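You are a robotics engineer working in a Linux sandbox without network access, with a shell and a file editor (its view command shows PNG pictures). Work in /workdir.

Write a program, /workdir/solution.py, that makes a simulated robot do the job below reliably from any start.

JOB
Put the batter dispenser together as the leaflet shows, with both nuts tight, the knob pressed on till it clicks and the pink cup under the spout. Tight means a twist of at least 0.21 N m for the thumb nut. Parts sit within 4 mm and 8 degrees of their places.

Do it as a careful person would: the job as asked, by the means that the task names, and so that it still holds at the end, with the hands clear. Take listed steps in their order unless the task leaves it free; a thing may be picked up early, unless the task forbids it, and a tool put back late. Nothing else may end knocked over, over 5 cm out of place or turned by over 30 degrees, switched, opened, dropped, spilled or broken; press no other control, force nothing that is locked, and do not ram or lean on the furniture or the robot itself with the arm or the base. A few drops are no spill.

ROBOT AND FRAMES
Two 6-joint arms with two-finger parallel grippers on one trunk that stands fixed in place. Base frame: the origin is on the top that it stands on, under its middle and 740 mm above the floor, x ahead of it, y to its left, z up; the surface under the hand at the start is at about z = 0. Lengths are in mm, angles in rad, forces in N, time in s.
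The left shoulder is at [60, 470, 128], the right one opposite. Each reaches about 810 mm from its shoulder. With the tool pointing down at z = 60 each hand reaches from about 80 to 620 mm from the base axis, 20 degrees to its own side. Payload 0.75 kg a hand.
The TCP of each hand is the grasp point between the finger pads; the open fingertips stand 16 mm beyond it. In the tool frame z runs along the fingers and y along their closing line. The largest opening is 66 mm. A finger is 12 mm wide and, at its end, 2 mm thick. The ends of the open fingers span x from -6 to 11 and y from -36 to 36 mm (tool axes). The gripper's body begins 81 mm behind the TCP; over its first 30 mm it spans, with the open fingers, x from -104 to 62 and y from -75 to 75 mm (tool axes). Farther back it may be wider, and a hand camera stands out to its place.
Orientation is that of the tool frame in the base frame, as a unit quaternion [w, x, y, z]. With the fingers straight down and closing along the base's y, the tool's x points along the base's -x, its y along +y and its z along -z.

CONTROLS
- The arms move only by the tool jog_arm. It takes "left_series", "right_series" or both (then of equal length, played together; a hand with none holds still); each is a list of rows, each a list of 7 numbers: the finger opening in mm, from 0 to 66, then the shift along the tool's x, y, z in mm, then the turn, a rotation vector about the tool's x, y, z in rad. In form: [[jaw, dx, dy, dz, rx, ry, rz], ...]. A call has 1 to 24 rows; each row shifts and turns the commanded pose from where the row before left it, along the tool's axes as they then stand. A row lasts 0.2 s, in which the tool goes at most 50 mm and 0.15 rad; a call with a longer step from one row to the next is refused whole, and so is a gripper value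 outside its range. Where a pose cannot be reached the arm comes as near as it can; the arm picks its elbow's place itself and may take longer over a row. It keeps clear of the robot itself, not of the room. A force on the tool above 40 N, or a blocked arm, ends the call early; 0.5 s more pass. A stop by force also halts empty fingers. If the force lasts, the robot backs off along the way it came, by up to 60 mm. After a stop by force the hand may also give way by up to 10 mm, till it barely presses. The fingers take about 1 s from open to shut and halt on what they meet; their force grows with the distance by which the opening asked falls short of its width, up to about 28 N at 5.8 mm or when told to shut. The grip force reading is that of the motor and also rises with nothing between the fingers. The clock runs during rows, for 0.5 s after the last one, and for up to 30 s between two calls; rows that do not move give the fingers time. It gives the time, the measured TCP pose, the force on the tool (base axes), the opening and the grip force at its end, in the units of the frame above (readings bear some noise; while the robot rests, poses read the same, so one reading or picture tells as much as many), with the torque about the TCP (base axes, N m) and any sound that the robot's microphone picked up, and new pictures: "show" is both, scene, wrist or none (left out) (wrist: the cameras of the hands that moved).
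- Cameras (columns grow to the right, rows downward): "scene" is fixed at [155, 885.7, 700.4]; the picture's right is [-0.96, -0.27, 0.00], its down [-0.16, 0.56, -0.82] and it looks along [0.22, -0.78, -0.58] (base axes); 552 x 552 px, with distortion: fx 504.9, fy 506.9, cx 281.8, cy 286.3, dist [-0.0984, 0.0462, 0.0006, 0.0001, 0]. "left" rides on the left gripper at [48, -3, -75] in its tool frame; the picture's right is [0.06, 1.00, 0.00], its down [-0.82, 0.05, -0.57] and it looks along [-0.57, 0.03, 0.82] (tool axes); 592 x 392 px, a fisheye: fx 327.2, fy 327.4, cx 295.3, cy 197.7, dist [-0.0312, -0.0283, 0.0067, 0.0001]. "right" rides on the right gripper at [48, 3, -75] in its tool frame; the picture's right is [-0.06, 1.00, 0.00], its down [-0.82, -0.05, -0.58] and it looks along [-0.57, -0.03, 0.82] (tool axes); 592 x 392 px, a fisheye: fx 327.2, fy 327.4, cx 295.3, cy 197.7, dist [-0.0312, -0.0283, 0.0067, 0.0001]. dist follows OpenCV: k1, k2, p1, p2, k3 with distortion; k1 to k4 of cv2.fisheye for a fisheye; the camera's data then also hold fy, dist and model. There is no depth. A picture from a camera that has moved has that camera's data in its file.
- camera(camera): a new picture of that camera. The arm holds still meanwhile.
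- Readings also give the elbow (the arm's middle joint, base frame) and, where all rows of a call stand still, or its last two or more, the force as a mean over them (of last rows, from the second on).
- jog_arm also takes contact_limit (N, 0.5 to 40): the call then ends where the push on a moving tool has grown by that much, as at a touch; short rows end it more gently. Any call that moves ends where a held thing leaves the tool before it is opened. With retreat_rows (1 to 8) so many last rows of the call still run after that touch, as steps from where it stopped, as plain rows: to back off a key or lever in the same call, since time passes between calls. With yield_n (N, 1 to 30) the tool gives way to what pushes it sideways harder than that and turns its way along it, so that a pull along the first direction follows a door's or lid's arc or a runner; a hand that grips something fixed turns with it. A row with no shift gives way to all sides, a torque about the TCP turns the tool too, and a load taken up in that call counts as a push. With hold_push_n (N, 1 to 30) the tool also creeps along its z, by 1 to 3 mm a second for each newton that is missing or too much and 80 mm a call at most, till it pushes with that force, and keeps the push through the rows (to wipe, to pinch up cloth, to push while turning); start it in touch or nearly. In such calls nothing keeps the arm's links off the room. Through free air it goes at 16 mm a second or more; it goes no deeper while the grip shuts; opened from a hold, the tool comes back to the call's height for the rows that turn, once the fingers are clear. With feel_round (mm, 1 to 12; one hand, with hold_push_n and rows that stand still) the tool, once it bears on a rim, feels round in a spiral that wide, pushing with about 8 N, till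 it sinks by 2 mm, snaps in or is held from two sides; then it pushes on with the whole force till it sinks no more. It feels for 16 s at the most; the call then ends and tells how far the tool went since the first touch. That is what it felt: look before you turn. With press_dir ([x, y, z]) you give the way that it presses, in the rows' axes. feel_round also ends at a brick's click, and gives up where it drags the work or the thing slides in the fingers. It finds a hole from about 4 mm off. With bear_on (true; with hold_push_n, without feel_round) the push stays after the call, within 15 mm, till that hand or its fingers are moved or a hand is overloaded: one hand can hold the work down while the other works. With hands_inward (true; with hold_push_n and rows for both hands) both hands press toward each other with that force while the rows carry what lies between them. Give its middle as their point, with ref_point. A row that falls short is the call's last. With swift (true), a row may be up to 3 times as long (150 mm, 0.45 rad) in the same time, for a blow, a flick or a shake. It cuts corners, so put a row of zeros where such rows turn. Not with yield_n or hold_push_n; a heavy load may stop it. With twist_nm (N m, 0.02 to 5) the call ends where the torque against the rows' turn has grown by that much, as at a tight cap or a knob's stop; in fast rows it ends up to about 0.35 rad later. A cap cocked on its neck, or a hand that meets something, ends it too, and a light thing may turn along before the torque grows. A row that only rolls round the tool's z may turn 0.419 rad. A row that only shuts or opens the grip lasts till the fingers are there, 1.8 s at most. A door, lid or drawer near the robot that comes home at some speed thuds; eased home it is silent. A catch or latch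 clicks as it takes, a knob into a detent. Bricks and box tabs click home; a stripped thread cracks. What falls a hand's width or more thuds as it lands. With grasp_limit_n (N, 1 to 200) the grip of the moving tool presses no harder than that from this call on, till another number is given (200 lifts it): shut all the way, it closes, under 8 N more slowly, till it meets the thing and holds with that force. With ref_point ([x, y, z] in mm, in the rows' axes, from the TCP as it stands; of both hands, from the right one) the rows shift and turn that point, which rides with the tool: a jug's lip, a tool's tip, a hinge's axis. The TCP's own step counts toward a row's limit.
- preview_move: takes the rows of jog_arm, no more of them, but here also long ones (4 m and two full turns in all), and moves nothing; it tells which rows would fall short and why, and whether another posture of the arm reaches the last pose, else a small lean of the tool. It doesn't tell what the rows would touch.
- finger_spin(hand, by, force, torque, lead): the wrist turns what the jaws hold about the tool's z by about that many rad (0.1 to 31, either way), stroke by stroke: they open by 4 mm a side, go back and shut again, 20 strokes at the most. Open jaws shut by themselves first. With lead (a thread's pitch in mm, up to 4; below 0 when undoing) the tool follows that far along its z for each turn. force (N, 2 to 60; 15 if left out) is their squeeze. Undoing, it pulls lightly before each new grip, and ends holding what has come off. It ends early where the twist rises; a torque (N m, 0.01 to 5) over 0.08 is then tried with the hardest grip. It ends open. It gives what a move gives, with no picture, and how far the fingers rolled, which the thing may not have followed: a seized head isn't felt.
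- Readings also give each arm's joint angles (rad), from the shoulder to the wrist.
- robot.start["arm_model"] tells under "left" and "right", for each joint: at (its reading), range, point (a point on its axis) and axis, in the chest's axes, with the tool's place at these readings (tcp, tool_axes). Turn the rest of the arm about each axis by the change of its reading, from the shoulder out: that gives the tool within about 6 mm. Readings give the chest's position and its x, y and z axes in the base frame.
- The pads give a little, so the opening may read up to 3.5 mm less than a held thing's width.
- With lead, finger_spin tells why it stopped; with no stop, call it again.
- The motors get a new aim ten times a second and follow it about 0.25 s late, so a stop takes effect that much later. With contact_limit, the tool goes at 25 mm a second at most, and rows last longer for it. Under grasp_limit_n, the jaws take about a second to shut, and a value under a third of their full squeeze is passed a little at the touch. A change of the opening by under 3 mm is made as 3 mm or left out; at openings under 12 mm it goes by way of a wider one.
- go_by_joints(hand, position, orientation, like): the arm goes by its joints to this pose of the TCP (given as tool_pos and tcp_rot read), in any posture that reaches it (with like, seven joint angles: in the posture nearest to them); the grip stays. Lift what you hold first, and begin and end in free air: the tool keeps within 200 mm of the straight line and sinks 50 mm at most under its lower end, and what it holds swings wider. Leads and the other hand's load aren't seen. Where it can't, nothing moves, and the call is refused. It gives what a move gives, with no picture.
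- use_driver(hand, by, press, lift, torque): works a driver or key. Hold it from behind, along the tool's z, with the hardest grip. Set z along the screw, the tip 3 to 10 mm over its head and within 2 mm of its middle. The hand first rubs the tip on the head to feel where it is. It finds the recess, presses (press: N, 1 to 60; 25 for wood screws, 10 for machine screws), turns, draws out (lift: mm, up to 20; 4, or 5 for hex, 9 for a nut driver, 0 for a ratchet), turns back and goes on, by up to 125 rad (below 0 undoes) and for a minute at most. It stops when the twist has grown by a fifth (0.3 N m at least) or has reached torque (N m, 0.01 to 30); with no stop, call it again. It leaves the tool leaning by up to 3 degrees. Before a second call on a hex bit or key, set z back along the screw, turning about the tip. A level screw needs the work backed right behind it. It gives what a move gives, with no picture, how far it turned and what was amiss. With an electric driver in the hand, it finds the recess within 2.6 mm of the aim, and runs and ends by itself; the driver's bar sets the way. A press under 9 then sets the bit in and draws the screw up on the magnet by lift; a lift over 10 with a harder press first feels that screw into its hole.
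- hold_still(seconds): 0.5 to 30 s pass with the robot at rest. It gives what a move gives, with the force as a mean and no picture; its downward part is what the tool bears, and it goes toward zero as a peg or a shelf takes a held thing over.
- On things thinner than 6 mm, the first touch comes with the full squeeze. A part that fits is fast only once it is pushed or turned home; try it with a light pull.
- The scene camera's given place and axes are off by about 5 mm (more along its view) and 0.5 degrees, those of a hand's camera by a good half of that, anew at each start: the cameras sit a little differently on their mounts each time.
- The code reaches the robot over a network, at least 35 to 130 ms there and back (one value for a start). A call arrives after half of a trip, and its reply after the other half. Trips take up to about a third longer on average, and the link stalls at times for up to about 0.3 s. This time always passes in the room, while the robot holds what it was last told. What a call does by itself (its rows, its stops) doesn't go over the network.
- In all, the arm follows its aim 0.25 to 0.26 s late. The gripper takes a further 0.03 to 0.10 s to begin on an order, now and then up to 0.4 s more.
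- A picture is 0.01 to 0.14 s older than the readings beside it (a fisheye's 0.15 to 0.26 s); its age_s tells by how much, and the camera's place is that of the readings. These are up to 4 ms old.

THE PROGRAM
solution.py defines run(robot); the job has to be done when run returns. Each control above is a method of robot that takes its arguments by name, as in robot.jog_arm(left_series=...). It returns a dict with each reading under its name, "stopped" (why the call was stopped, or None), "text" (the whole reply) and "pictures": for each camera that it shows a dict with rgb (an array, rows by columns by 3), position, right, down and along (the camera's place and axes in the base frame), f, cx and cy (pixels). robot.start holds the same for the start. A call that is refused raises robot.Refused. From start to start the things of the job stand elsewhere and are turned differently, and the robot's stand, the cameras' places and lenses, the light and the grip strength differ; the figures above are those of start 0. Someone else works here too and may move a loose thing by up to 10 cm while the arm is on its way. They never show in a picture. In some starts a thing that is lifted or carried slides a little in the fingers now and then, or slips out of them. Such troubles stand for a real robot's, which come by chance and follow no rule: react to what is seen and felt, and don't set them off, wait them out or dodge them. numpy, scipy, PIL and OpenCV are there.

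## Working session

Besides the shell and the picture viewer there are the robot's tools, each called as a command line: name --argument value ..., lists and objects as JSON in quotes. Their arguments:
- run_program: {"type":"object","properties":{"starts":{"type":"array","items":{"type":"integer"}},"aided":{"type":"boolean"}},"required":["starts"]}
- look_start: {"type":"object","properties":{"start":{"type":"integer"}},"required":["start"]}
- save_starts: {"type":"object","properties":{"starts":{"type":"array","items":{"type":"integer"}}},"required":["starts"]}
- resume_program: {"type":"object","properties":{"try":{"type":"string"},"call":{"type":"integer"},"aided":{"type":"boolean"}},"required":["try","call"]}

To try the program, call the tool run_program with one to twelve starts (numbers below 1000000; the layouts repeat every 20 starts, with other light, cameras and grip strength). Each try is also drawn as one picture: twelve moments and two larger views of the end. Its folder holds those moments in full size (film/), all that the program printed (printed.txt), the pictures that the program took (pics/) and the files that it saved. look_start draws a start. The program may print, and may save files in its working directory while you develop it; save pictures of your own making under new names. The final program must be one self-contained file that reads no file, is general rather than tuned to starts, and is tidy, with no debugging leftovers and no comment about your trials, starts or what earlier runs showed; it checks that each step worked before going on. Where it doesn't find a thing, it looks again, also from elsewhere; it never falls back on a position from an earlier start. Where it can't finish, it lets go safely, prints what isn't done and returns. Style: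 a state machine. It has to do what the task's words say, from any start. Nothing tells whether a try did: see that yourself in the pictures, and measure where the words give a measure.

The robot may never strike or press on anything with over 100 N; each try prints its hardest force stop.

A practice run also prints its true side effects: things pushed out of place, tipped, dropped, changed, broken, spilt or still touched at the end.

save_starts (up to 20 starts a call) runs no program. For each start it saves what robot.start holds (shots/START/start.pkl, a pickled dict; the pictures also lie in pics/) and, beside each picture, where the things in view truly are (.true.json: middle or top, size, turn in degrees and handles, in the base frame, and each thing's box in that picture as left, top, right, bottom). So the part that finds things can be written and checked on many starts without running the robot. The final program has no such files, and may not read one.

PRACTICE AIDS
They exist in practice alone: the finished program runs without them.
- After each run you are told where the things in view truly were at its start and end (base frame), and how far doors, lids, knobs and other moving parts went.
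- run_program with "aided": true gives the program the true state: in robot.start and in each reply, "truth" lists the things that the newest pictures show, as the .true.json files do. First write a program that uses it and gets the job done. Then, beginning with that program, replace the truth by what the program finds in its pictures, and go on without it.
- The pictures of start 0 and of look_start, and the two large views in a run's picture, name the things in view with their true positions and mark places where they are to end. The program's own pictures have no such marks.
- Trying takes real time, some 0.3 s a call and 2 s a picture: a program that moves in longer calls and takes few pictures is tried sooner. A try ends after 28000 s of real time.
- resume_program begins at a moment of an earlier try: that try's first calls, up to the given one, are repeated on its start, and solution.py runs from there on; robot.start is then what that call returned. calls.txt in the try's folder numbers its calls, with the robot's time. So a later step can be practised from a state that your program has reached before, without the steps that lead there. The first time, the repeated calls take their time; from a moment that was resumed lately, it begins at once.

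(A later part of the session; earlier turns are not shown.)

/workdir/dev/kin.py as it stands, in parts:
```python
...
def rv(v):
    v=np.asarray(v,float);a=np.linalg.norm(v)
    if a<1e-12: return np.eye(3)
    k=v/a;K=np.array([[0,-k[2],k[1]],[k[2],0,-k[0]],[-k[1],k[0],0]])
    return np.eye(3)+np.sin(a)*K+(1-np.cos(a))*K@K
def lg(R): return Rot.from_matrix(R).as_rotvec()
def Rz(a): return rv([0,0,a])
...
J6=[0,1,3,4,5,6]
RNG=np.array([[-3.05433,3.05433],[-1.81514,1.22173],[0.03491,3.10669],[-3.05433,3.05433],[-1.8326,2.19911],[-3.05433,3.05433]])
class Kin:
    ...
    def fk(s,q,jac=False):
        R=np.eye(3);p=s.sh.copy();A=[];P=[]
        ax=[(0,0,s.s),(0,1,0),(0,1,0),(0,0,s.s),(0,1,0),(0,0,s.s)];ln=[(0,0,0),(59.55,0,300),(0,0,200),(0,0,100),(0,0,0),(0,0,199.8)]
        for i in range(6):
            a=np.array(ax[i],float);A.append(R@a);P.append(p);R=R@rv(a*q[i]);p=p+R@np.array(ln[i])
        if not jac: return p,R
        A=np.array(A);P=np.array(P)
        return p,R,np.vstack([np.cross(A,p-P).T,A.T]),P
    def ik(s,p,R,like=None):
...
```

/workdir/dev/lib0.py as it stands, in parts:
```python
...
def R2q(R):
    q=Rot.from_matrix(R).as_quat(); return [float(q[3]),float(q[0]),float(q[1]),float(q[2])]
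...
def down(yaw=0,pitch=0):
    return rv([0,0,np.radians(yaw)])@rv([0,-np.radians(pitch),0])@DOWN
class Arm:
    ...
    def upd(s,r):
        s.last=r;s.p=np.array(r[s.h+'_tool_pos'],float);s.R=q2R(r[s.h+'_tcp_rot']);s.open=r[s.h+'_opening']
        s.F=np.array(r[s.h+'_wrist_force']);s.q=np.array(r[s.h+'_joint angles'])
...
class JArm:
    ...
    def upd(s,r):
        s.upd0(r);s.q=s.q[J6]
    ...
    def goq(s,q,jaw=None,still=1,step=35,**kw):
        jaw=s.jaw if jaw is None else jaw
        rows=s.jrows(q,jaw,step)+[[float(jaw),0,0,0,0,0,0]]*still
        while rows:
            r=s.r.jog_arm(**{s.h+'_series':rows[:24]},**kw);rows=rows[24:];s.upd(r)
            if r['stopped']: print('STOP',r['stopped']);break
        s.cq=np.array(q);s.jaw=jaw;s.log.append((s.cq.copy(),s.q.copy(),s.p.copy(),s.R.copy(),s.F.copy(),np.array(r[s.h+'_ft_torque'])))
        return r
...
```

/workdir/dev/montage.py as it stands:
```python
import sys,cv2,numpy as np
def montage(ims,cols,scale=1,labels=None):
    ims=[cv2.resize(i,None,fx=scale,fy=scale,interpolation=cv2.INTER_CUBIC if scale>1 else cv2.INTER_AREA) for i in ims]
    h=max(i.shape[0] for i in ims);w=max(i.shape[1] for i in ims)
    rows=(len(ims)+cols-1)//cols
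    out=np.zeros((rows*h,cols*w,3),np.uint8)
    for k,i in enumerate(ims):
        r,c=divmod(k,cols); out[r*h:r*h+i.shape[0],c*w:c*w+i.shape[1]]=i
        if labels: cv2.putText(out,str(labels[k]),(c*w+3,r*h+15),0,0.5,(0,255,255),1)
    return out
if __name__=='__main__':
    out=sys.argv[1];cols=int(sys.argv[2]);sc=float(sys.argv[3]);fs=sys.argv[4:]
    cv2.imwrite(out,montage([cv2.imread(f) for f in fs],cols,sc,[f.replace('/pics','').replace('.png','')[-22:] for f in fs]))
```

View /workdir/view/a.png

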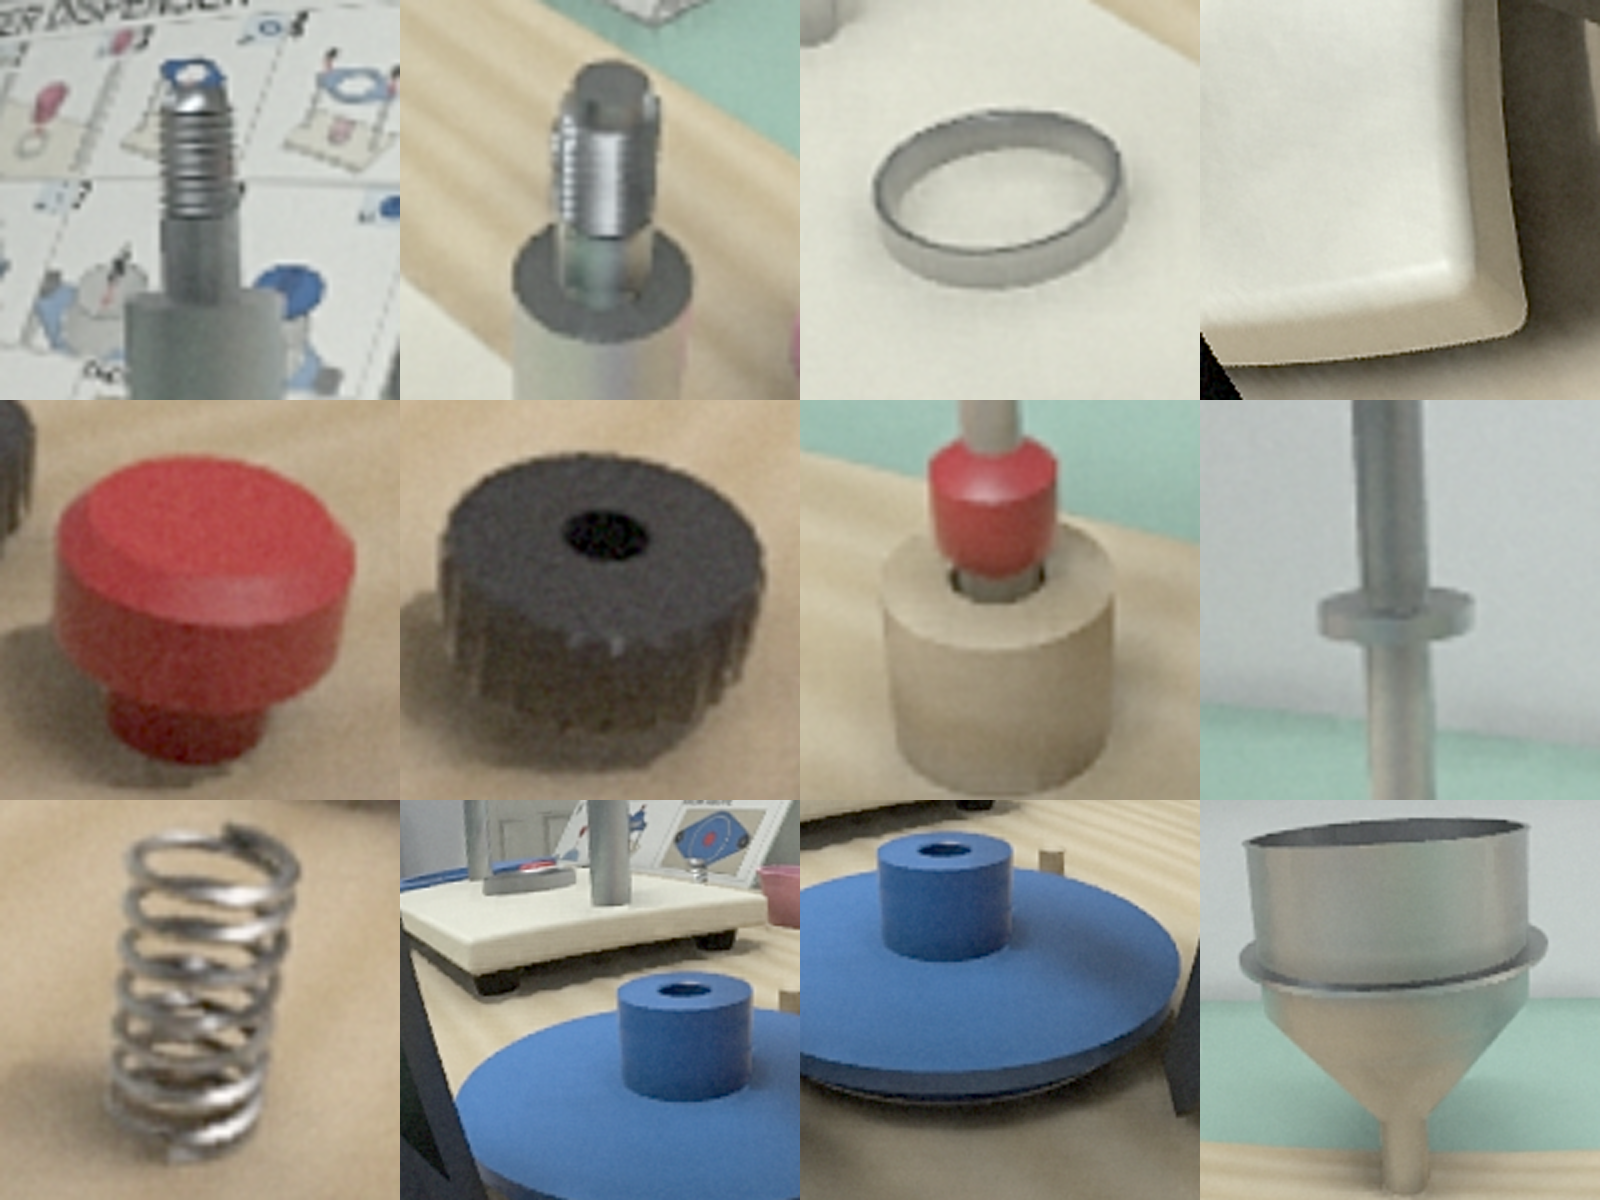

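```bash
cd /workdir; cat > dev/vis.py <<'E'
import numpy as np, cv2
from kin import rv,lg,Rz,Ry
def unit(v): 
    v=np.asarray(v,float);return v/(np.linalg.norm(v,axis=-1,keepdims=True)+1e-12)
def sample(img,uv):
    uv=np.asarray(uv,np.float32);flat=uv.reshape(-1,2);n=len(flat);pad=(-n)%256
    m=np.vstack([flat,np.zeros((pad,2),np.float32)]).reshape(-1,256,2)
    out=cv2.remap(img,m,None,cv2.INTER_LINEAR,borderMode=cv2.BORDER_REPLICATE)
    return out.reshape(n+pad,-1)[:n].reshape(uv.shape[:-1]+img.shape[2:])
class Cam:
    def __init__(s,pic):
        s.rgb=np.asarray(pic['rgb']);s.t=np.array(pic['position'],float)
        U,_,V=np.linalg.svd(np.array([pic['right'],pic['down'],pic['along']],float).T);s.R=U@V
        s.f=np.array([pic['f'],pic['fy']]);s.c=np.array([pic['cx'],pic['cy']]);s.k=np.array(pic['dist']);s.fish=pic['model']=='fisheye'
        s.img=cv2.GaussianBlur(np.sqrt(s.rgb.astype(np.float32)+8)*16,(0,0),0.7)
        gx=cv2.Sobel(s.img,cv2.CV_32F,1,0,scale=1/8);gy=cv2.Sobel(s.img,cv2.CV_32F,0,1,scale=1/8)
        s.J=np.dstack([(gx*gx-gy*gy).sum(2),2*(gx*gy).sum(2),(gx*gx+gy*gy).sum(2)])
        s.free=np.ones(s.rgb.shape[:2],np.float32);s.free[:2]=s.free[-2:]=s.free[:,:2]=s.free[:,-2:]=0
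    def grain(s,blur):
        J=cv2.GaussianBlur(s.J,(0,0),0.7);G=J[...,:2]/(J[...,2:]+25)
        return cv2.GaussianBlur(G*s.free[...,None],(0,0),blur)
    def pix(s,X):
        r=np.hypot(X[...,0],X[...,1])+1e-9;k=s.k
        if s.fish:
            t=np.minimum(np.arctan2(r,X[...,2]),1.5);u=t*t;g=t*(1+u*(k[0]+u*(k[1]+u*(k[2]+u*k[3]))))/r
            return X[...,:2]*g[...,None]*s.f+s.c
        z=np.maximum(X[...,2],1e-3);x=X[...,0]/z;y=X[...,1]/z;u=np.minimum(x*x+y*y,2);g=1+u*(k[0]+u*(k[1]+u*k[4]))
        return np.stack([x*g+2*k[2]*x*y+k[3]*(u+2*x*x),y*g+k[2]*(u+2*y*y)+2*k[3]*x*y],-1)*s.f+s.c
    def project(s,P): return s.pix((np.asarray(P,float)-s.t)@s.R)
    def ray(s,uv):
        uv=np.asarray(uv,float).reshape(-1,1,2);K=np.array([[s.f[0],0,s.c[0]],[0,s.f[1],s.c[1]],[0,0,1]])
        x=(cv2.fisheye.undistortPoints(uv,K,s.k) if s.fish else cv2.undistortPoints(uv,K,s.k)).reshape(-1,2)
        return unit(np.c_[x,np.ones(len(x))])@s.R.T
def arc(c,r,step,a0=0,a1=2*np.pi):
    n=max(int(r*(a1-a0)/step),int(1+1.5*(a1-a0)));a=a0+(np.arange(n)+.5)*(a1-a0)/n
    N=np.c_[np.cos(a),np.sin(a),0*a]
    return np.array(c)+r*N,np.c_[-N[:,1],N[:,0],0*a],N
def line(a,b,step):
    a=np.array(a,float);b=np.array(b,float);n=int(np.linalg.norm(b-a)/step+0.7);t=(np.arange(n)+.5)/max(n,1)
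    return a+t[:,None]*(b-a),np.tile(unit(b-a),(n,1))
class Lathe:
    """Body of revolution; the profile (r, z) runs with the material on its left."""
    def __init__(s,profile,at=(0,0,0),soft=()):
        s.p=np.array(profile,float);s.at=np.array(at,float);d=unit(np.diff(s.p,axis=0));s.n=np.c_[d[:,1],-d[:,0]];s.soft=soft
    def outline(s,eye,step):
        e=eye-s.at;out=[];m=len(s.n)
        for i,(r,z) in enumerate(s.p[:-1]):
            if r>0:
                P,T,N=arc((0,0,z),r,step);V=unit(e-P);a,b=[(V[:,:2]*N[:,:2]).sum(1)*n[0]+V[:,2]*n[1] for n in(s.n[i-1],s.n[i])]
                convex=s.n[i-1,0]*s.n[i,1]-s.n[i-1,1]*s.n[i,0]>0
                crease=(a>0.05)&(b>0.05)&(s.n[i-1]@s.n[i]<0.8)&(i not in s.soft)
                keep=crease|((a*b<=0)&convex)|((np.minimum(a,b)<=0.05)&(np.maximum(a,b)>0.05)&convex)
                out.append((P[keep],T[keep]))
            nr,nz=s.n[i];rho=np.hypot(e[0],e[1])
            if nr>0.05:
                c=(r-nz/nr*(e[2]-z))/(rho+1e-9)
                if abs(c)<1:
                    for a in np.arctan2(e[1],e[0])+np.array([-1,1])*np.arccos(c):
                        out.append(line(*[(q[0]*np.cos(a),q[0]*np.sin(a),q[1]) for q in s.p[i:i+2]],step))
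        return np.vstack([o[0] for o in out])+s.at,np.vstack([o[1] for o in out])
    def hides(s,P,eye):
        D=unit(eye-P);far=np.linalg.norm(eye-P,axis=1)[:,None];P=P-s.at;a,b=s.p[:-1],s.p[1:];nr,nz=s.n.T
        a=a-0.08*s.n;b=b-0.08*s.n
        k=(a*s.n).sum(1)-nz*P[:,2:];l=-nz*D[:,2:]
        A=nr**2*(D[:,:2]**2).sum(1)[:,None]-l*l;B=nr**2*(P[:,:2]*D[:,:2]).sum(1)[:,None]-k*l;C=nr**2*(P[:,:2]**2).sum(1)[:,None]-k*k
        disc=B*B-A*C;hit=np.zeros(len(P),bool);A=np.where(abs(A)<1e-12,1e-12,A);d=b-a
        for sg in(-1,1):
            t=(-B+sg*np.sqrt(np.maximum(disc,0)))/A
            r=np.hypot(P[:,:1]+t*D[:,:1],P[:,1:2]+t*D[:,1:2])-a[:,0];z=P[:,2:]+t*D[:,2:]-a[:,1]
            u=(r*d[:,0]+z*d[:,1])/(d*d).sum(1)
            hit|=((disc>-1e-6)&(t>0.4)&(t<far)&(u>=0)&(u<=1)&(abs(r*nr+z*nz)<0.05)).any(1)
        return hit
class Slab:
    """Box with rounded edges."""
    def __init__(s,half,at,r): s.h=np.array(half,float);s.at=np.array(at,float);s.r=r
    def outline(s,eye,step):
        out=[(np.zeros((0,3)),)*2];h=s.h-s.r
        for i in range(3):
            for sg in([1,1,1],[1,-1,1],[1,1,-1],[1,-1,-1]):
                sg=np.roll(sg,i)*1.;sg[i]=0;c=s.at+h*sg;v=eye-c;v[i]=0;d=np.linalg.norm(v);ax=np.eye(3)[i]
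                for w in(-1,1):
                    n=v/d*s.r/d+w*np.cross(ax,v/d)*np.sqrt(max(0,1-(s.r/d)**2))
                    if (n*sg>=0).all(): out.append(line(c+s.r*n-ax*h[i],c+s.r*n+ax*h[i],step*1.5))
        return np.vstack([o[0] for o in out]),np.vstack([o[1] for o in out])
    def hides(s,P,eye):
        D=eye-P+1e-9;h=s.h-0.35*s.r-0.1;a=(s.at-h-P)/D;b=(s.at+h-P)/D
        return np.maximum(np.minimum(a,b).max(1),0)<np.minimum(np.maximum(a,b).min(1),1)
class Lozenge:
    """Flat plate round a big and two small circles, each with a hole."""
    def __init__(s,big,small,span,hole,eyelet,thick): s.d=big,small,span,hole,eyelet,thick
    def outline(s,eye,step):
        big,small,span,hole,eyelet,thick=s.d;a=np.arccos((big-small)/span);n=np.array([np.cos(a),np.sin(a),0]);parts=[]
        for sx in(-1,1):
            for sy in(-1,1):
                m=np.array([sx,sy,1]);P,T=line(big*n*m,(small*n+[span,0,0])*m,step);parts.append((P,T,np.tile(n*m,(len(P),1))))
            o=np.pi*(sx<0);parts+=[arc((sx*span,0,0),small,step,o-a,o+a),arc((0,0,0),big,step,o+a,o+np.pi-a)]
        for c,r in((0,hole),(span,eyelet),(-span,eyelet)):
            P,T,N=arc((c,0,0),r,step);parts.append((P,T,-N))
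        P,T,N=[np.vstack(x) for x in zip(*parts)];wall=((eye-P)*N).sum(1)>0;out=[]
        for z,face in((thick,eye[2]>thick),(0,eye[2]<0)):
            keep=wall|face;out.append((P[keep]+[0,0,z],T[keep]))
        return np.vstack([o[0] for o in out]),np.vstack([o[1] for o in out])
    def hides(s,P,eye):
        big,small,span,hole,eyelet,thick=s.d;a=np.arccos((big-small)/span);D=eye-P+1e-9
        t=(np.linspace(0.05,thick-0.05,3)-P[:,2:])/D[:,2:];x=abs(P[:,:1]+t*D[:,:1]);y=abs(P[:,1:2]+t*D[:,1:2])
        u=np.clip((x-y/np.tan(a))/span,0,1)
        inside=(np.hypot(x-u*span,y)<big+(small-big)*u-0.2)&(np.hypot(x,y)>hole+0.2)&(np.hypot(x-span,y)>eyelet+0.2)
        return (inside&(t>0)&(t<1)).any(1)
class Body:
    def __init__(s,solids,R=np.eye(3),t=(0,0,0),mid=0): s.solids=solids;s.R=np.array(R);s.t=np.array(t,float);s.mid=mid
    def hides(s,P,eye):
        P=(P-s.t)@s.R;e=(eye-s.t)@s.R;h=np.zeros(len(P),bool)
        for x in s.solids:h|=x.hides(P,e)
        return h
    def outline(s,cam,px=3,others=(),vis=True):
        e=(cam.t-s.t)@s.R;step=px*np.linalg.norm(e-[0,0,s.mid])/cam.f[0]
        o=[x.outline(e,step) for x in s.solids];P=np.vstack([x[0] for x in o])@s.R.T+s.t;T=np.vstack([x[1] for x in o])@s.R.T
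        uv=cam.project(P);d=unit(cam.project(P+0.1*T)-uv);n=np.c_[d[:,1],-d[:,0]]
        keep=np.ones(len(P),bool)
        if vis:
            keep=sample(cam.free,uv)>0.99
            for b in (s,)+tuple(others): keep&=~b.hides(P,cam.t)
        return P[keep],uv[keep],n[keep]
def edges(cam,uv,n,reach):
    """Offset along each normal to the likeliest edge, and its strength."""
    L=int(np.ceil(2*reach))+2;s=np.arange(-L,L+0.1,0.5);t=np.c_[-n[:,1],n[:,0]]
    base=uv[:,None]+s[None,:,None]*n[:,None]
    prof=sum(sample(cam.img,base+k*t[:,None]) for k in(-1,0,1))/3
    g=np.linalg.norm(prof[:,2:]-prof[:,:-2],axis=2);s=s[2:-2];a,b,c=g[:,:-2],g[:,1:-1],g[:,2:]
    like=np.where((b>a)&(b>=c),b/(b+10)*np.exp(-0.5*(s/reach)**2),0);i=like.argmax(1);k=np.arange(len(uv))
    a,b,c=a[k,i],b[k,i],c[k,i]
    return s[i]+0.25*(a-c)/np.minimum(a-2*b+c,-1e-6),np.where(like[k,i]>0,b,0)
def best_shift(cam,uv,n,reach,blur=1.5,step=2):
    G=cam.grain(blur);s=np.arange(-reach,reach+1,step);S=np.stack(np.meshgrid(s,s),-1).reshape(-1,2)
    g=sample(G,uv[None]+S[:,None]);sc=(g[...,0]*(n[:,0]**2-n[:,1]**2)+g[...,1]*2*n[:,0]*n[:,1]).mean(1)
    return S[sc.argmax()],sc.max()
def jac(cam,P,n,pivot):
    """Pixels along the normals per (shift, turn about the pivot) of the points."""
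    uv=cam.project(P);g=np.stack([((cam.project(P+0.01*e)-uv)*n).sum(1)/0.01 for e in np.eye(3)],1)
    return np.c_[g,np.cross(P-pivot,g)]
def dark_mask(c):
    m=(cv2.GaussianBlur(c.rgb.max(2),(0,0),1.5)<62).astype(np.uint8);k,lab=cv2.connectedComponents(cv2.morphologyEx(m,cv2.MORPH_OPEN,np.ones((7,7))))
    ids=[i for i in set(lab[200:,20])|set(lab[200:,-20]) if i];c.free*=1-cv2.dilate(np.isin(lab,ids).astype(np.uint8),np.ones((9,9)))
def fit_cam(c,bodies,reaches=(6,4,3,2,1.5,1.2,1,1),shift=30):
    def out():
        o=[b.outline(c,3,[x for x in bodies if x is not b]) for b in bodies];return [np.concatenate(x) for x in zip(*o)]
    if shift:
        P,uv,n=out();d,sc=best_shift(c,uv,n,shift);m=uv.mean(0);a,b=c.ray([m,m+d]);c.R=rv(np.cross(b,a))@c.R
    x=np.zeros(6);W=np.diag([1/8.**2]*3+[1/0.05**2]*3)
    for reach in reaches:
        P,uv,n=out();r,g=edges(c,uv,n,reach);J=-jac(c,P,n,c.t);d=np.zeros(6)
        for _ in range(4):
            w=g/(g+8)/(1+((r-J@d)/(0.5*reach))**2)**2/reach**2;H=J.T@(J*w[:,None])+W;d=np.linalg.solve(H,J.T@(w*r)-W@x)
        x+=d;c.t=c.t+d[:3];c.R=rv(d[3:])@c.R
    return np.mean((abs(r)<0.8)&(g>3)),np.median(abs(r)),np.linalg.inv(H)
def draw(c,bodies,s=1,box=None):
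    im=cv2.resize((255*(c.rgb[...,::-1]/255.)**0.7).astype(np.uint8),None,fx=s,fy=s,interpolation=cv2.INTER_CUBIC)
    for b in bodies:
        P,uv,n=b.outline(c,3,[x for x in bodies if x is not b])
        if not len(P):continue
        r,g=edges(c,uv,n,1)
        for u,ok in zip((uv+.5)*s-.5,(abs(r)<0.8)&(g>3)):cv2.circle(im,tuple(np.round(u*16).astype(int)),int(8+3*s),(0,255,0) if ok else (0,0,255),-1,cv2.LINE_AA,4)
    if box is not None: x,y,w,h=[int(v*s) for v in box];im=im[max(y,0):y+h,max(x,0):x+w]
    return im[::-1,::-1].copy() if c.fish else im
E
cat > dev/dims.py <<'E'
from vis import *
D=dict(
stand=dict(span=95,pr=8,sh=157,sr=4,top=181,tr=2.8,ch=3,z0=8,z1=20,rr=3,ro=20,ri=18.5,rz=27,hx=115,hy=65),
)
def stand(d):
    post=[(0,d['z1']),(d['pr'],d['z1']),(d['pr'],d['sh']),(d['sr'],d['sh']),(d['sr'],d['top']-d['ch']),(d['tr'],d['top']),(0,d['top'])]
    return [Slab((d['hx'],d['hy'],(d['z1']-d['z0'])/2),(0,0,(d['z1']+d['z0'])/2),d['rr']),Lathe(post,(d['span'],0,0),soft=(4,)),Lathe(post,(-d['span'],0,0),soft=(4,)),
            Lathe([(d['ri'],d['z1']),(d['ro'],d['z1']),(d['ro'],d['rz']),(d['ri'],d['rz']),(d['ri'],d['z1'])])]
E
cat > dev/t1.py <<'E'
import sys,pickle,glob,time
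from dims import *
from montage import montage
np.set_printoptions(precision=2,suppress=True,linewidth=200)
S=Body(stand(D['stand']),Rz(-np.pi/2),[281,-22,12],90);ims=[]
for run,n in [('004_start14','left07'),('004_start14','right03'),('004_start54','left07')]:
    r=pickle.load(open(f'../runs/{run}/{n}.pkl','rb'));c=Cam(r['pictures'][r['hand']]);dark_mask(c);R0,t0=c.R,c.t
    t=time.time();q=fit_cam(c,[S]);print(q[:2],c.t-t0,np.degrees(lg(c.R@R0.T)),time.time()-t)
    ims.append(draw(c,[S],2.2,(170,10,250,330)))
cv2.imwrite('../view/a.png',montage(ims,3,1))
E
cd dev; python3 t1.py
```

```text
(np.float64(0.7617328519855595), np.float64(0.3547680675983429)) [-1.13  1.85  0.58] [-1.11  2.15  1.54] 0.10731029510498047
(np.float64(0.7005545286506469), np.float64(0.3742029368877411)) [-3.76  1.59 -2.51] [-0.3  -0.81  0.13] 0.08630514144897461
(np.float64(0.6876122082585279), np.float64(0.39633721113204956)) [-1.63  2.14  0.05] [-0.93  2.14  1.3 ] 0.09145092964172363
```

View /workdir/view/a.png

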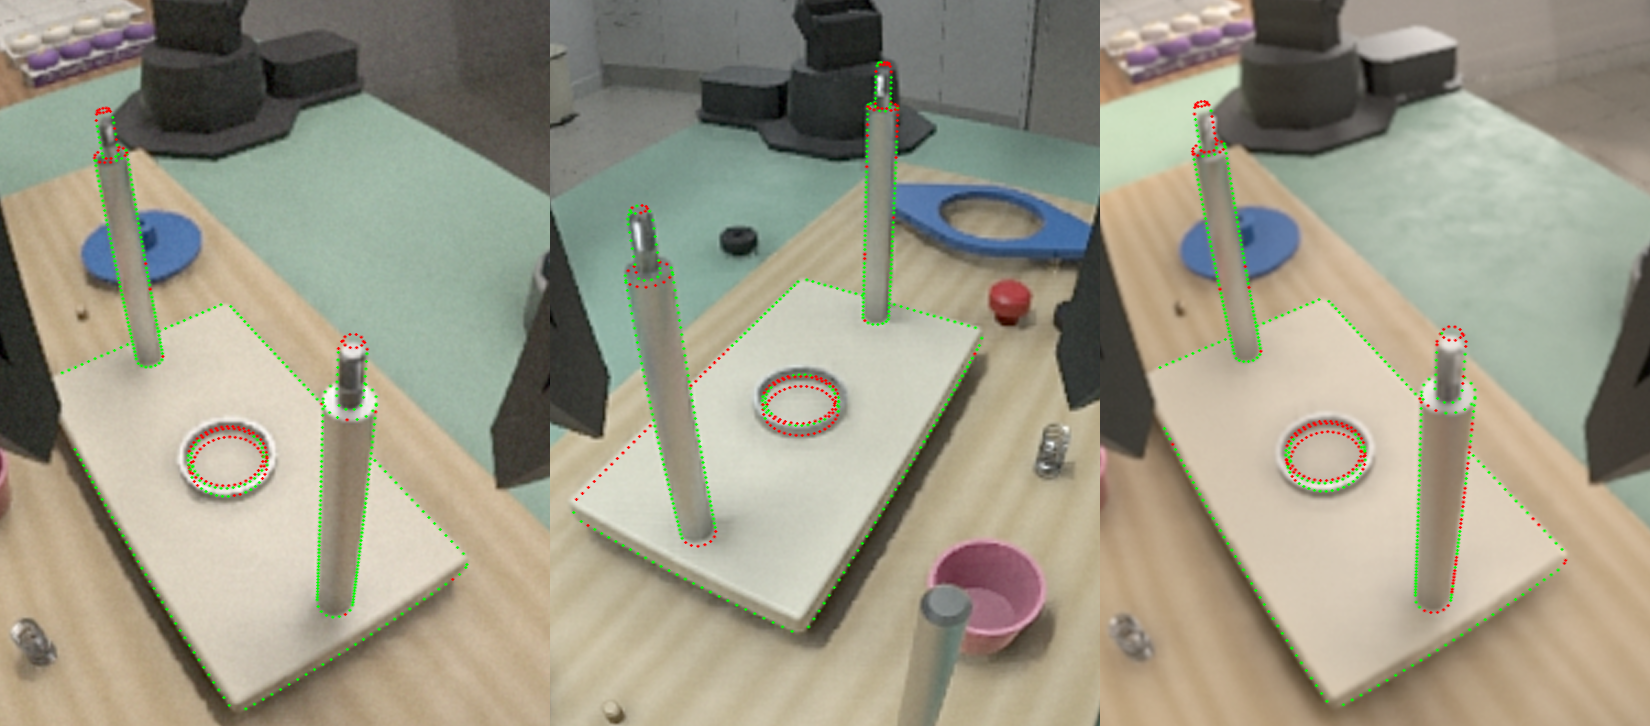

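```bash
cd /workdir/dev; cat > dimfit.py <<'E'
import sys,pickle,glob,time
from dims import *
from scipy.spatial import cKDTree
from montage import montage
np.set_printoptions(precision=2,suppress=True,linewidth=200)
def load(f):
    r=pickle.load(open(f,'rb'));h=list(r['pictures'])[0];c=Cam(r['pictures'][h]);dark_mask(c);c.r=r;c.h=h;c.R0,c.t0=c.R,c.t;c.name=f;return c
def dense(b,c,px):
    e=(c.t-b.t)@b.R;step=px*np.linalg.norm(e-[0,0,b.mid])/c.f[0]
    o=[x.outline(e,step) for x in b.solids];return np.vstack([x[0] for x in o])@b.R.T+b.t,np.vstack([x[1] for x in o])@b.R.T
def dimfit(make,d,free,views,reaches,sig=2.0,camsig=(8,0.05),px=3):
    # views: list of (cam, R, t, mid)
    d=dict(d);d0=dict(d)
    for reach in reaches:
        A=np.eye(len(free))/sig**2;B=np.array([d0[k]-d[k] for k in free])/sig**2;back=[];tot=[]
        for c,R,t,mid in views:
            b=Body(make(d),R,t,mid);P,uv,n=b.outline(c,px)
            if len(P)<20:continue
            r,g=edges(c,uv,n,reach);J=-jac(c,P,n,c.t);K=[]
            G=-J[:,:3]
            for k in free:
                dd=dict(d);dd[k]+=0.05;Q,T=dense(Body(make(dd),R,t,mid),c,0.5);dist,i=cKDTree(Q).query(P);v=Q[i]-P;v-=T[i]*(v*T[i]).sum(1)[:,None]
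                K.append(np.where(np.linalg.norm(v,axis=1)<0.3,(v*G).sum(1)/0.05,0))
            K=np.array(K).T;w=g/(g+8)/(1+(r/(0.6*reach))**2)**2/reach**2
            H=J.T@(J*w[:,None])+np.diag([1/camsig[0]**2]*3+[1/camsig[1]**2]*3);Hi=np.linalg.inv(H);C=J.T@(K*w[:,None]);gj=J.T@(w*r)
            A+=K.T@(K*w[:,None])-C.T@Hi@C;B+=K.T@(w*r)-C.T@Hi@gj;back.append((c,Hi,C,gj));tot.append(np.mean((abs(r)<0.8)&(g>3)))
        x=np.linalg.solve(A,B)
        for k,v in zip(free,x):d[k]+=v
        for c,Hi,C,gj in back:
            e=Hi@(gj-C@x);c.t=c.t+e[:3];c.R=rv(e[3:])@c.R
    print('inl %.3f'%np.mean(tot),' '.join('%s=%.2f(%.2f)'%(k,d[k],s) for k,s in zip(free,np.sqrt(np.diag(np.linalg.inv(A))))))
    return d
E
cat > t2.py <<'E'
from dimfit import *
d=D['stand'];d.update(ro=22.5,ri=20.5,top=179,rz=28)
R,t=Rz(-np.pi/2),[281,-22,12];V=[]
for f in sorted(glob.glob('../runs/004_start[15]4/*.pkl'))[::2]+['../runs/003_start14/%s.pkl'%n for n in('post_a','post_b','stand_a')]:
    c=load(f);q=fit_cam(c,[Body(stand(d),R,t,90)])
    if q[0]>0.55:V.append((c,R,t,90))
    else: print(f,q[:2])
free=['span','pr','sh','sr','top','tr','z0','rr','ro','ri','rz','hy']
for k in range(3): d=dimfit(stand,d,free,V,[1.5,1.2,1,1])
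cv2.imwrite('../view/a.png',montage([draw(v[0],[Body(stand(d),R,t,90)],2.2,(170,10,250,330)) for v in (V[-3],V[-2],V[5])],3,1))
E
time python3 t2.py
```

```text
../runs/004_start54/right12.pkl (np.float64(0.540952380952381), np.float64(0.4654173031449318))
inl 0.751 span=95.05(0.07) pr=7.86(0.01) sh=155.68(0.14) sr=3.88(0.03) top=177.27(0.15) tr=2.90(0.05) z0=7.05(0.25) rr=3.28(0.20) ro=22.54(0.04) ri=21.23(0.04) rz=28.16(0.11) hy=64.90(0.03)
inl 0.771 span=95.08(0.06) pr=7.85(0.01) sh=155.05(0.12) sr=3.85(0.03) top=176.21(0.14) tr=2.98(0.05) z0=6.72(0.23) rr=2.68(0.20) ro=22.57(0.04) ri=21.56(0.04) rz=28.72(0.10) hy=64.80(0.03)
inl 0.783 span=95.13(0.06) pr=7.85(0.01) sh=154.84(0.12) sr=3.83(0.03) top=175.77(0.13) tr=3.02(0.05) z0=6.41(0.22) rr=2.31(0.19) ro=22.68(0.04) ri=21.72(0.04) rz=29.26(0.09) hy=64.76(0.03)
real	0m49.196s
user	0m48.392s
sys	0m0.777s
```

View /workdir/view/a.png

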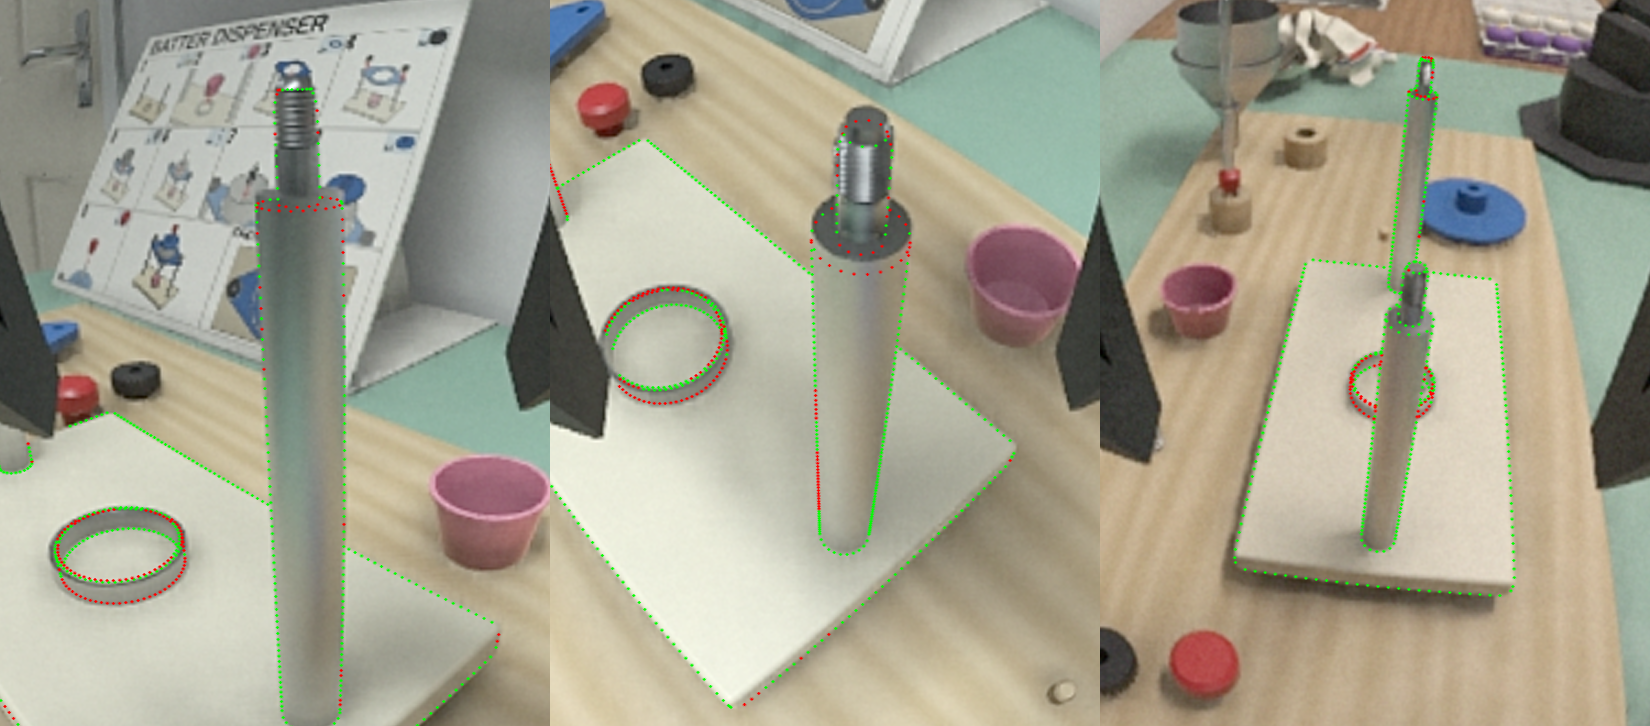

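```bash
cd /workdir/dev; cat > t2.py <<'E'
from dimfit import *
d=D['stand'];d.update(ro=23.5,ri=22,top=181,rz=34,z0=10,z1=25,sh=160,rr=2,tr=3)
R,t=Rz(-np.pi/2),[281,-22,12];V=[]
for f in sorted(glob.glob('../runs/004_start[15]4/*.pkl')):
    c=load(f);q=fit_cam(c,[Body(stand(d),R,t,90)])
    if q[0]>0.55:V.append((c,R,t,90))
    else: print(f,q[:2])
free=['span','pr','sh','sr','z1','tr','z0','rr','ro','ri','rz','hy']
for k in range(3): d=dimfit(stand,d,free,V[k%2::2],[1.5,1.5,1.2,1])
out=[]
for c,_,_,_ in V:
    c.R,c.t=c.R0,c.t0;q=fit_cam(c,[Body(stand(d),R,t,90)])
    out.append(dict(name=c.name,h=c.h,R=c.R,t=c.t,R0=c.R0,t0=c.t0,q=np.array(c.r['last'][c.h+'_joint angles']),cq=c.r['cq'],p=c.r['last'][c.h+'_tool_pos'],quat=c.r['last'][c.h+'_tcp_rot'],inl=q[0],cov=q[2]))
pickle.dump(out,open('poses004.pk','wb'))
for o in out[::6]: print(o['name'][-22:],'%.2f'%o['inl'],o['t']-o['t0'],np.degrees(lg(o['R']@o['R0'].T)),np.sqrt(np.diag(o['cov']))*[1,1,1,57,57,57])
E
time python3 t2.py
```

```text
inl 0.820 span=95.24(0.06) pr=7.85(0.01) sh=160.00(0.09) sr=3.84(0.03) z1=24.23(0.12) tr=3.06(0.05) z0=10.84(0.22) rr=0.95(0.19) ro=24.28(0.04) ri=22.05(0.04) rz=33.47(0.11) hy=64.83(0.03)
inl 0.844 span=95.36(0.06) pr=7.87(0.01) sh=160.00(0.09) sr=3.79(0.03) z1=24.50(0.11) tr=2.98(0.05) z0=10.22(0.21) rr=1.44(0.18) ro=24.67(0.03) ri=21.85(0.04) rz=32.59(0.10) hy=64.94(0.03)
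inl 0.835 span=95.24(0.06) pr=7.85(0.01) sh=159.94(0.08) sr=3.80(0.03) z1=24.87(0.12) tr=2.98(0.05) z0=10.25(0.21) rr=2.10(0.18) ro=24.70(0.03) ri=21.61(0.04) rz=32.29(0.11) hy=64.86(0.03)
004_start14/left00.pkl 0.85 [0.93 3.14 4.86] [-0.99  2.01  0.89] [0.65 0.52 0.68 0.1  0.1  0.08]
004_start14/left06.pkl 0.81 [-0.18  2.53  6.85] [-0.68  2.46  1.9 ] [0.54 0.43 0.62 0.09 0.09 0.08]
004_start14/left12.pkl 0.74 [4.18 2.54 8.82] [-0.09  1.92  1.04] [0.75 0.95 0.69 0.13 0.13 0.15]
004_start14/left18.pkl 0.81 [2.13 1.29 7.12] [-0.47  1.95  1.19] [0.51 0.48 0.62 0.09 0.08 0.07]
004_start14/left24.pkl 0.89 [0.9  2.52 6.13] [-1.13  2.32  1.81] [0.23 0.37 0.39 0.07 0.05 0.04]
04_start14/right00.pkl 0.75 [ 0.25 -0.66 -3.64] [ 0.15 -0.07  0.5 ] [0.68 0.55 0.79 0.1  0.12 0.13]
04_start14/right06.pkl 0.83 [-6.42  0.53 -5.61] [0.3  0.28 0.49] [0.86 0.51 0.65 0.11 0.14 0.12]
04_start14/right12.pkl 0.79 [-3.53  1.73 -3.13] [0.45 0.91 0.33] [0.88 0.54 0.49 0.11 0.17 0.11]
04_start14/right18.pkl 0.89 [-6.14 -0.31 -3.65] [ 0.36 -0.11  0.13] [0.57 0.57 0.61 0.09 0.09 0.08]
04_start14/right24.pkl 0.86 [-0.95 -1.94 -3.5 ] [ 0.45 -0.19  0.29] [0.68 0.49 0.7  0.1  0.1  0.08]
004_start54/left00.pkl 0.86 [0.76 4.47 4.12] [-1.01  1.86  0.68] [0.62 0.5  0.7  0.09 0.09 0.08]
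004_start54/left06.pkl 0.85 [-1.59  2.77  6.03] [-0.71  2.61  1.64] [0.57 0.45 0.57 0.09 0.09 0.07]
004_start54/left12.pkl 0.75 [3.43 1.98 8.17] [-0.3   2.11  0.87] [0.71 0.83 0.59 0.12 0.12 0.13]
004_start54/left18.pkl 0.83 [1.59 2.01 5.26] [-0.53  2.15  0.9 ] [0.58 0.52 0.63 0.1  0.09 0.08]
004_start54/left24.pkl 0.90 [-0.61  3.16  5.53] [-1.09  2.31  1.6 ] [0.26 0.41 0.44 0.08 0.06 0.05]
04_start54/right00.pkl 0.82 [-2.54  2.   -3.87] [ 0.38 -0.02  0.11] [0.63 0.51 0.7  0.09 0.12 0.13]
04_start54/right06.pkl 0.85 [-4.13  3.45 -6.44] [ 0.5  -0.04  0.13] [0.74 0.55 0.65 0.12 0.13 0.09]
04_start54/right12.pkl 0.76 [-1.83  2.71 -5.95] [0.7  0.13 0.04] [0.87 0.46 0.45 0.09 0.17 0.11]
04_start54/right18.pkl 0.82 [-3.61  3.17 -2.83] [ 0.61 -0.22 -0.08] [0.59 0.62 0.77 0.11 0.1  0.08]
04_start54/right24.pkl 0.88 [-2.23  1.57 -2.82] [ 0.63 -0.15 -0.08] [0.71 0.5  0.69 0.1  0.11 0.08]
real	1m1.642s
user	1m0.213s
sys	0m1.669s
```

```bash
cd /workdir/dev; cat > t3.py <<'E'
import pickle,numpy as np
from kin import *
from lib0 import q2R
np.set_printoptions(precision=2,suppress=True,linewidth=200)
O=pickle.load(open('poses004.pk','rb'))
def feats(o,names):
    K=Kin(o['h']);q=o['q'][J6];p,R,J,P=K.fk(q,True);A=J[3:].T;c=o['t0'];F=[];S=[]
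    col=lambda i:np.r_[np.cross(A[i],c-P[i]),A[i]]
    masses=[(0.8,(P[1]+P[2])/2,2),(0.7,(P[2]+P[4])/2,3),(0.9,P[4]+110*R[:,2]-15*R[:,0],6)]
    tau=np.array([sum(np.cross(x-P[i],[0,0,-9.8e-3*m])@A[i] for m,x,k in masses if i<k) for i in range(6)])
    o['tau']=tau
    if 'off' in names: F+=[col(i) for i in range(6)];S+=[0.03]*6
    if 'cam' in names: F+=[np.r_[R[:,i],0,0,0] for i in range(3)]+[np.r_[0,0,0,R[:,i]] for i in range(3)];S+=[3]*3+[0.01]*3
    if 'base' in names: F+=[np.eye(6)[i] for i in range(3)]+[np.r_[np.cross(np.eye(3)[i],c-K.sh),np.eye(3)[i]] for i in range(3)];S+=[3]*3+[0.01]*3
    if 'flex' in names: F+=[col(i)*tau[i] for i in (1,2,3,4)];S+=[0.01,0.01,0.03,0.03]
    if 'sgn' in names: F+=[col(i)*np.tanh(tau[i]/0.05) for i in (3,4,5)];S+=[0.02]*3
    if 'dir' in names: F+=[col(i)*np.sign(q[i]-o['pq'][i]) for i in range(6)];S+=[0.01]*6
    if 'lin' in names: F+=[col(i)*(q[i]-[.9,0,1.6,0,1.2,0][i]) for i in range(6)];S+=[0.02]*6
    return np.array(F).T,np.array(S)
for run in('start14','start54'):
  for h in('left','right'):
    V=[o for o in O if run in o['name'] and o['h']==h]
    for a,b in zip(V[:1]+V,V):b['pq']=a['q'][J6]
    V=V[1:]
    for names in(['off','cam'],['off','cam','base'],['off','cam','base','flex'],['off','cam','base','flex','sgn'],['off','cam','base','flex','dir'],['off','cam','base','flex','lin']):
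        H=0;g=0;E=[]
        for o in V:
            F,S=feats(o,names);e=np.r_[o['t']-o['t0'],lg(o['R']@o['R0'].T)];W=np.linalg.inv(o['cov']+np.diag([0.3**2]*3+[0.001**2]*3));H=H+F.T@W@F;g=g+F.T@W@e;E.append((F,e,W))
        x=np.linalg.solve(H+np.diag(S**-2.),g);r=np.array([e-F@x for F,e,W in E]);chi=np.mean([(e-F@x)@W@(e-F@x) for F,e,W in E])
        print(run,h,names[-1],'chi %.1f'%chi,r.std(0)*[1,1,1,57,57,57],(x/S)[-6:] if names[-1]!='flex' else '\n     %s'%(x*np.where(S<1,1000,1)).round(0))
E
python3 t3.py
```

```text
start14 left cam chi 2.5 [0.37 0.4  0.53 0.05 0.06 0.04] [-0.11  0.3  -2.09 -0.05 -0.43 -0.19]
start14 left base chi 1.6 [0.26 0.34 0.42 0.04 0.05 0.05] [0.4  0.7  0.26 0.26 0.36 0.13]
start14 left flex chi 1.5 [0.25 0.3  0.41 0.04 0.05 0.04] 
     [-11.  -3. -14.  39.  10.  21.  -1.   0.  -6.  -2.  -4.  -2.   1.   2.   1.  -0.   2.   1.   1.   3.   3.  -1.]
start14 left sgn chi 1.5 [0.25 0.3  0.41 0.04 0.05 0.04] [ 0.33  0.1  -0.01  0.   -0.01 -0.  ]
start14 left dir chi 1.4 [0.26 0.29 0.4  0.04 0.05 0.04] [-0.01  0.01  0.01  0.   -0.    0.03]
start14 left lin chi 1.2 [0.25 0.23 0.37 0.04 0.05 0.04] [-0.12 -0.37  0.29  0.32  0.31  0.02]
start14 right cam chi 8.3 [0.91 0.84 1.1  0.17 0.15 0.06] [ 1.05  1.21  0.48  0.19  0.39 -0.25]
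start14 right base chi 2.1 [0.69 0.33 0.46 0.05 0.13 0.05] [-0.44 -0.38 -0.01 -0.05 -1.24 -0.03]
start14 right flex chi 2.0 [0.67 0.33 0.44 0.05 0.13 0.05] 
     [ -2.   7.  -1.  13. -15.  -6.   3.   2.   1.  -4.   2.  -2.  -1.  -1.  -0.  -2. -11.  -0.   0.   2.  -3.   0.]
start14 right sgn chi 2.0 [0.66 0.33 0.44 0.05 0.13 0.05] [ 0.17 -0.05  0.05 -0.01 -0.02  0.09]
start14 right dir chi 1.9 [0.68 0.33 0.43 0.05 0.13 0.05] [-0.02 -0.01 -0.04 -0.03 -0.04 -0.03]
start14 right lin chi 1.9 [0.65 0.34 0.44 0.05 0.13 0.05] [-0.01  0.22  0.26  0.32  0.19  0.01]
start54 left cam chi 2.5 [0.28 0.33 0.62 0.05 0.07 0.06] [ 0.04 -0.05 -1.84  0.23 -0.19 -0.13]
start54 left base chi 1.5 [0.27 0.28 0.38 0.05 0.06 0.06] [0.12 0.77 0.62 0.22 0.3  0.14]
start54 left flex chi 1.4 [0.25 0.27 0.33 0.04 0.05 0.06] 
     [-12.  -3.   4.  39.   5.  16.  -1.  -1.  -4.   2.  -2.  -1.   1.   2.   2.  -1.   2.   1.   0.  -0.   4.   6.]
start54 left sgn chi 1.3 [0.26 0.28 0.32 0.04 0.05 0.06] [-0.07  0.05  0.23  0.04 -0.   -0.14]
start54 left dir chi 1.3 [0.25 0.28 0.33 0.04 0.06 0.06] [-0.02 -0.01 -0.01 -0.03 -0.01 -0.03]
start54 left lin chi 1.3 [0.24 0.25 0.31 0.04 0.05 0.06] [-0.08 -0.13  0.16  0.26  0.12 -0.03]
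start54 right cam chi 9.3 [0.82 0.79 1.31 0.17 0.1  0.07] [-0.19  0.94  0.55  0.29  0.   -0.18]
start54 right base chi 2.6 [0.51 0.26 0.61 0.08 0.08 0.06] [-0.52 -0.41  0.11 -0.13 -1.26 -0.02]
start54 right flex chi 2.4 [0.5  0.28 0.57 0.08 0.08 0.06] 
     [ -2.   8.   1.  12. -18.  -2.  -0.   1.   1.  -3.  -2.  -1.  -2.  -2.   1.  -4. -11.  -0.   0.   1.  -4.   2.]
start54 right sgn chi 2.4 [0.5  0.28 0.57 0.08 0.08 0.06] [ 0.09 -0.13  0.14  0.01 -0.02  0.06]
start54 right dir chi 2.3 [0.5  0.26 0.57 0.08 0.08 0.06] [-0.01 -0.03 -0.01  0.01 -0.01 -0.02]
start54 right lin chi 2.1 [0.48 0.3  0.52 0.08 0.08 0.06] [-0.    0.02  0.33  0.52  0.21  0.01]
```

```bash
cd /workdir
cat > solution.py <<'E'
import sys;sys.path.insert(0,'/workdir/dev')
from lib0 import *
from kin import RNG
np.set_printoptions(precision=1)
def run(robot):
    L=JArm(robot,'left');R=JArm(robot,'right');rng=np.random.default_rng(1)
    R.goq(R.K.ik([200,-400,300],down(20,10)))
    A=L
    def ramp(q,n,still=1):
        P=[A.K.fk(A.cq+(q-A.cq)*k/n) for k in range(n+1)]
        rows=[[66.]+list(map(float,a[1].T@(b[0]-a[0])))+list(map(float,lg(a[1].T@b[1]))) for a,b in zip(P,P[1:])]+[[66.,0,0,0,0,0,0]]*still
        r=robot.jog_arm(left_series=rows);A.upd(r);A.cq=q.copy();return A.K.ik(A.p,A.R,A.q)
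    for P,Rm in(([300,100,230],down(-55,0)),([300,0,300],down(-62,40))):
        q0=A.K.ik(P,Rm);A.goq(q0);print('pose',q0)
        for j in range(6):
            D=[3,3,3,1.5,1.5,1.5,-12,-3,-3,-1.5,-1.5,-1.5,-1.5,9] if j not in(1,2) else [20,5,3,1.5,1.5,1.5,-35,-8,-3,-1.5,-1.5,-1.5,-1.5,25]
            out=[];mv=[];q=A.cq.copy();prev=A.K.ik(A.p,A.R,A.q)
            for d in D:
                q[j]+=d*1e-3;m=ramp(q,6);out.append((q-m)[j]*1000);mv.append((m-prev)[j]*1000);prev=m
            print(j,'lead',np.array(out),'moved',np.array(mv))
        print('lead all',(A.cq-m)*1000,'read-ik',(A.q-m)*1000)
    q=A.K.ik([330,150,260],down(-50,10))
    r=robot.go_by_joints(hand='left',position=[330,150,260],orientation=R2q(down(-50,10)),like=list(np.insert(q,2,0)));A.upd(r);print(r['time_s'],r['stopped'],A.p,(q-A.q)*1000,r['text'][:200])
    A.cq=q;A.goq(q);print(A.p,(q-A.q)*1000)
    q=A.K.ik([330,150,300],down(-50,100),np.array([.9,0,1.5,0,-.3,0]));print(q)
    A.goq(q);print(A.p,(q-A.q)*1000)
    q[3]+=0.5;q[5]-=1;q[4]=0.6
    A.goq(q);print(A.p,(q-A.q)*1000)
E
```

```text
(no output)
```

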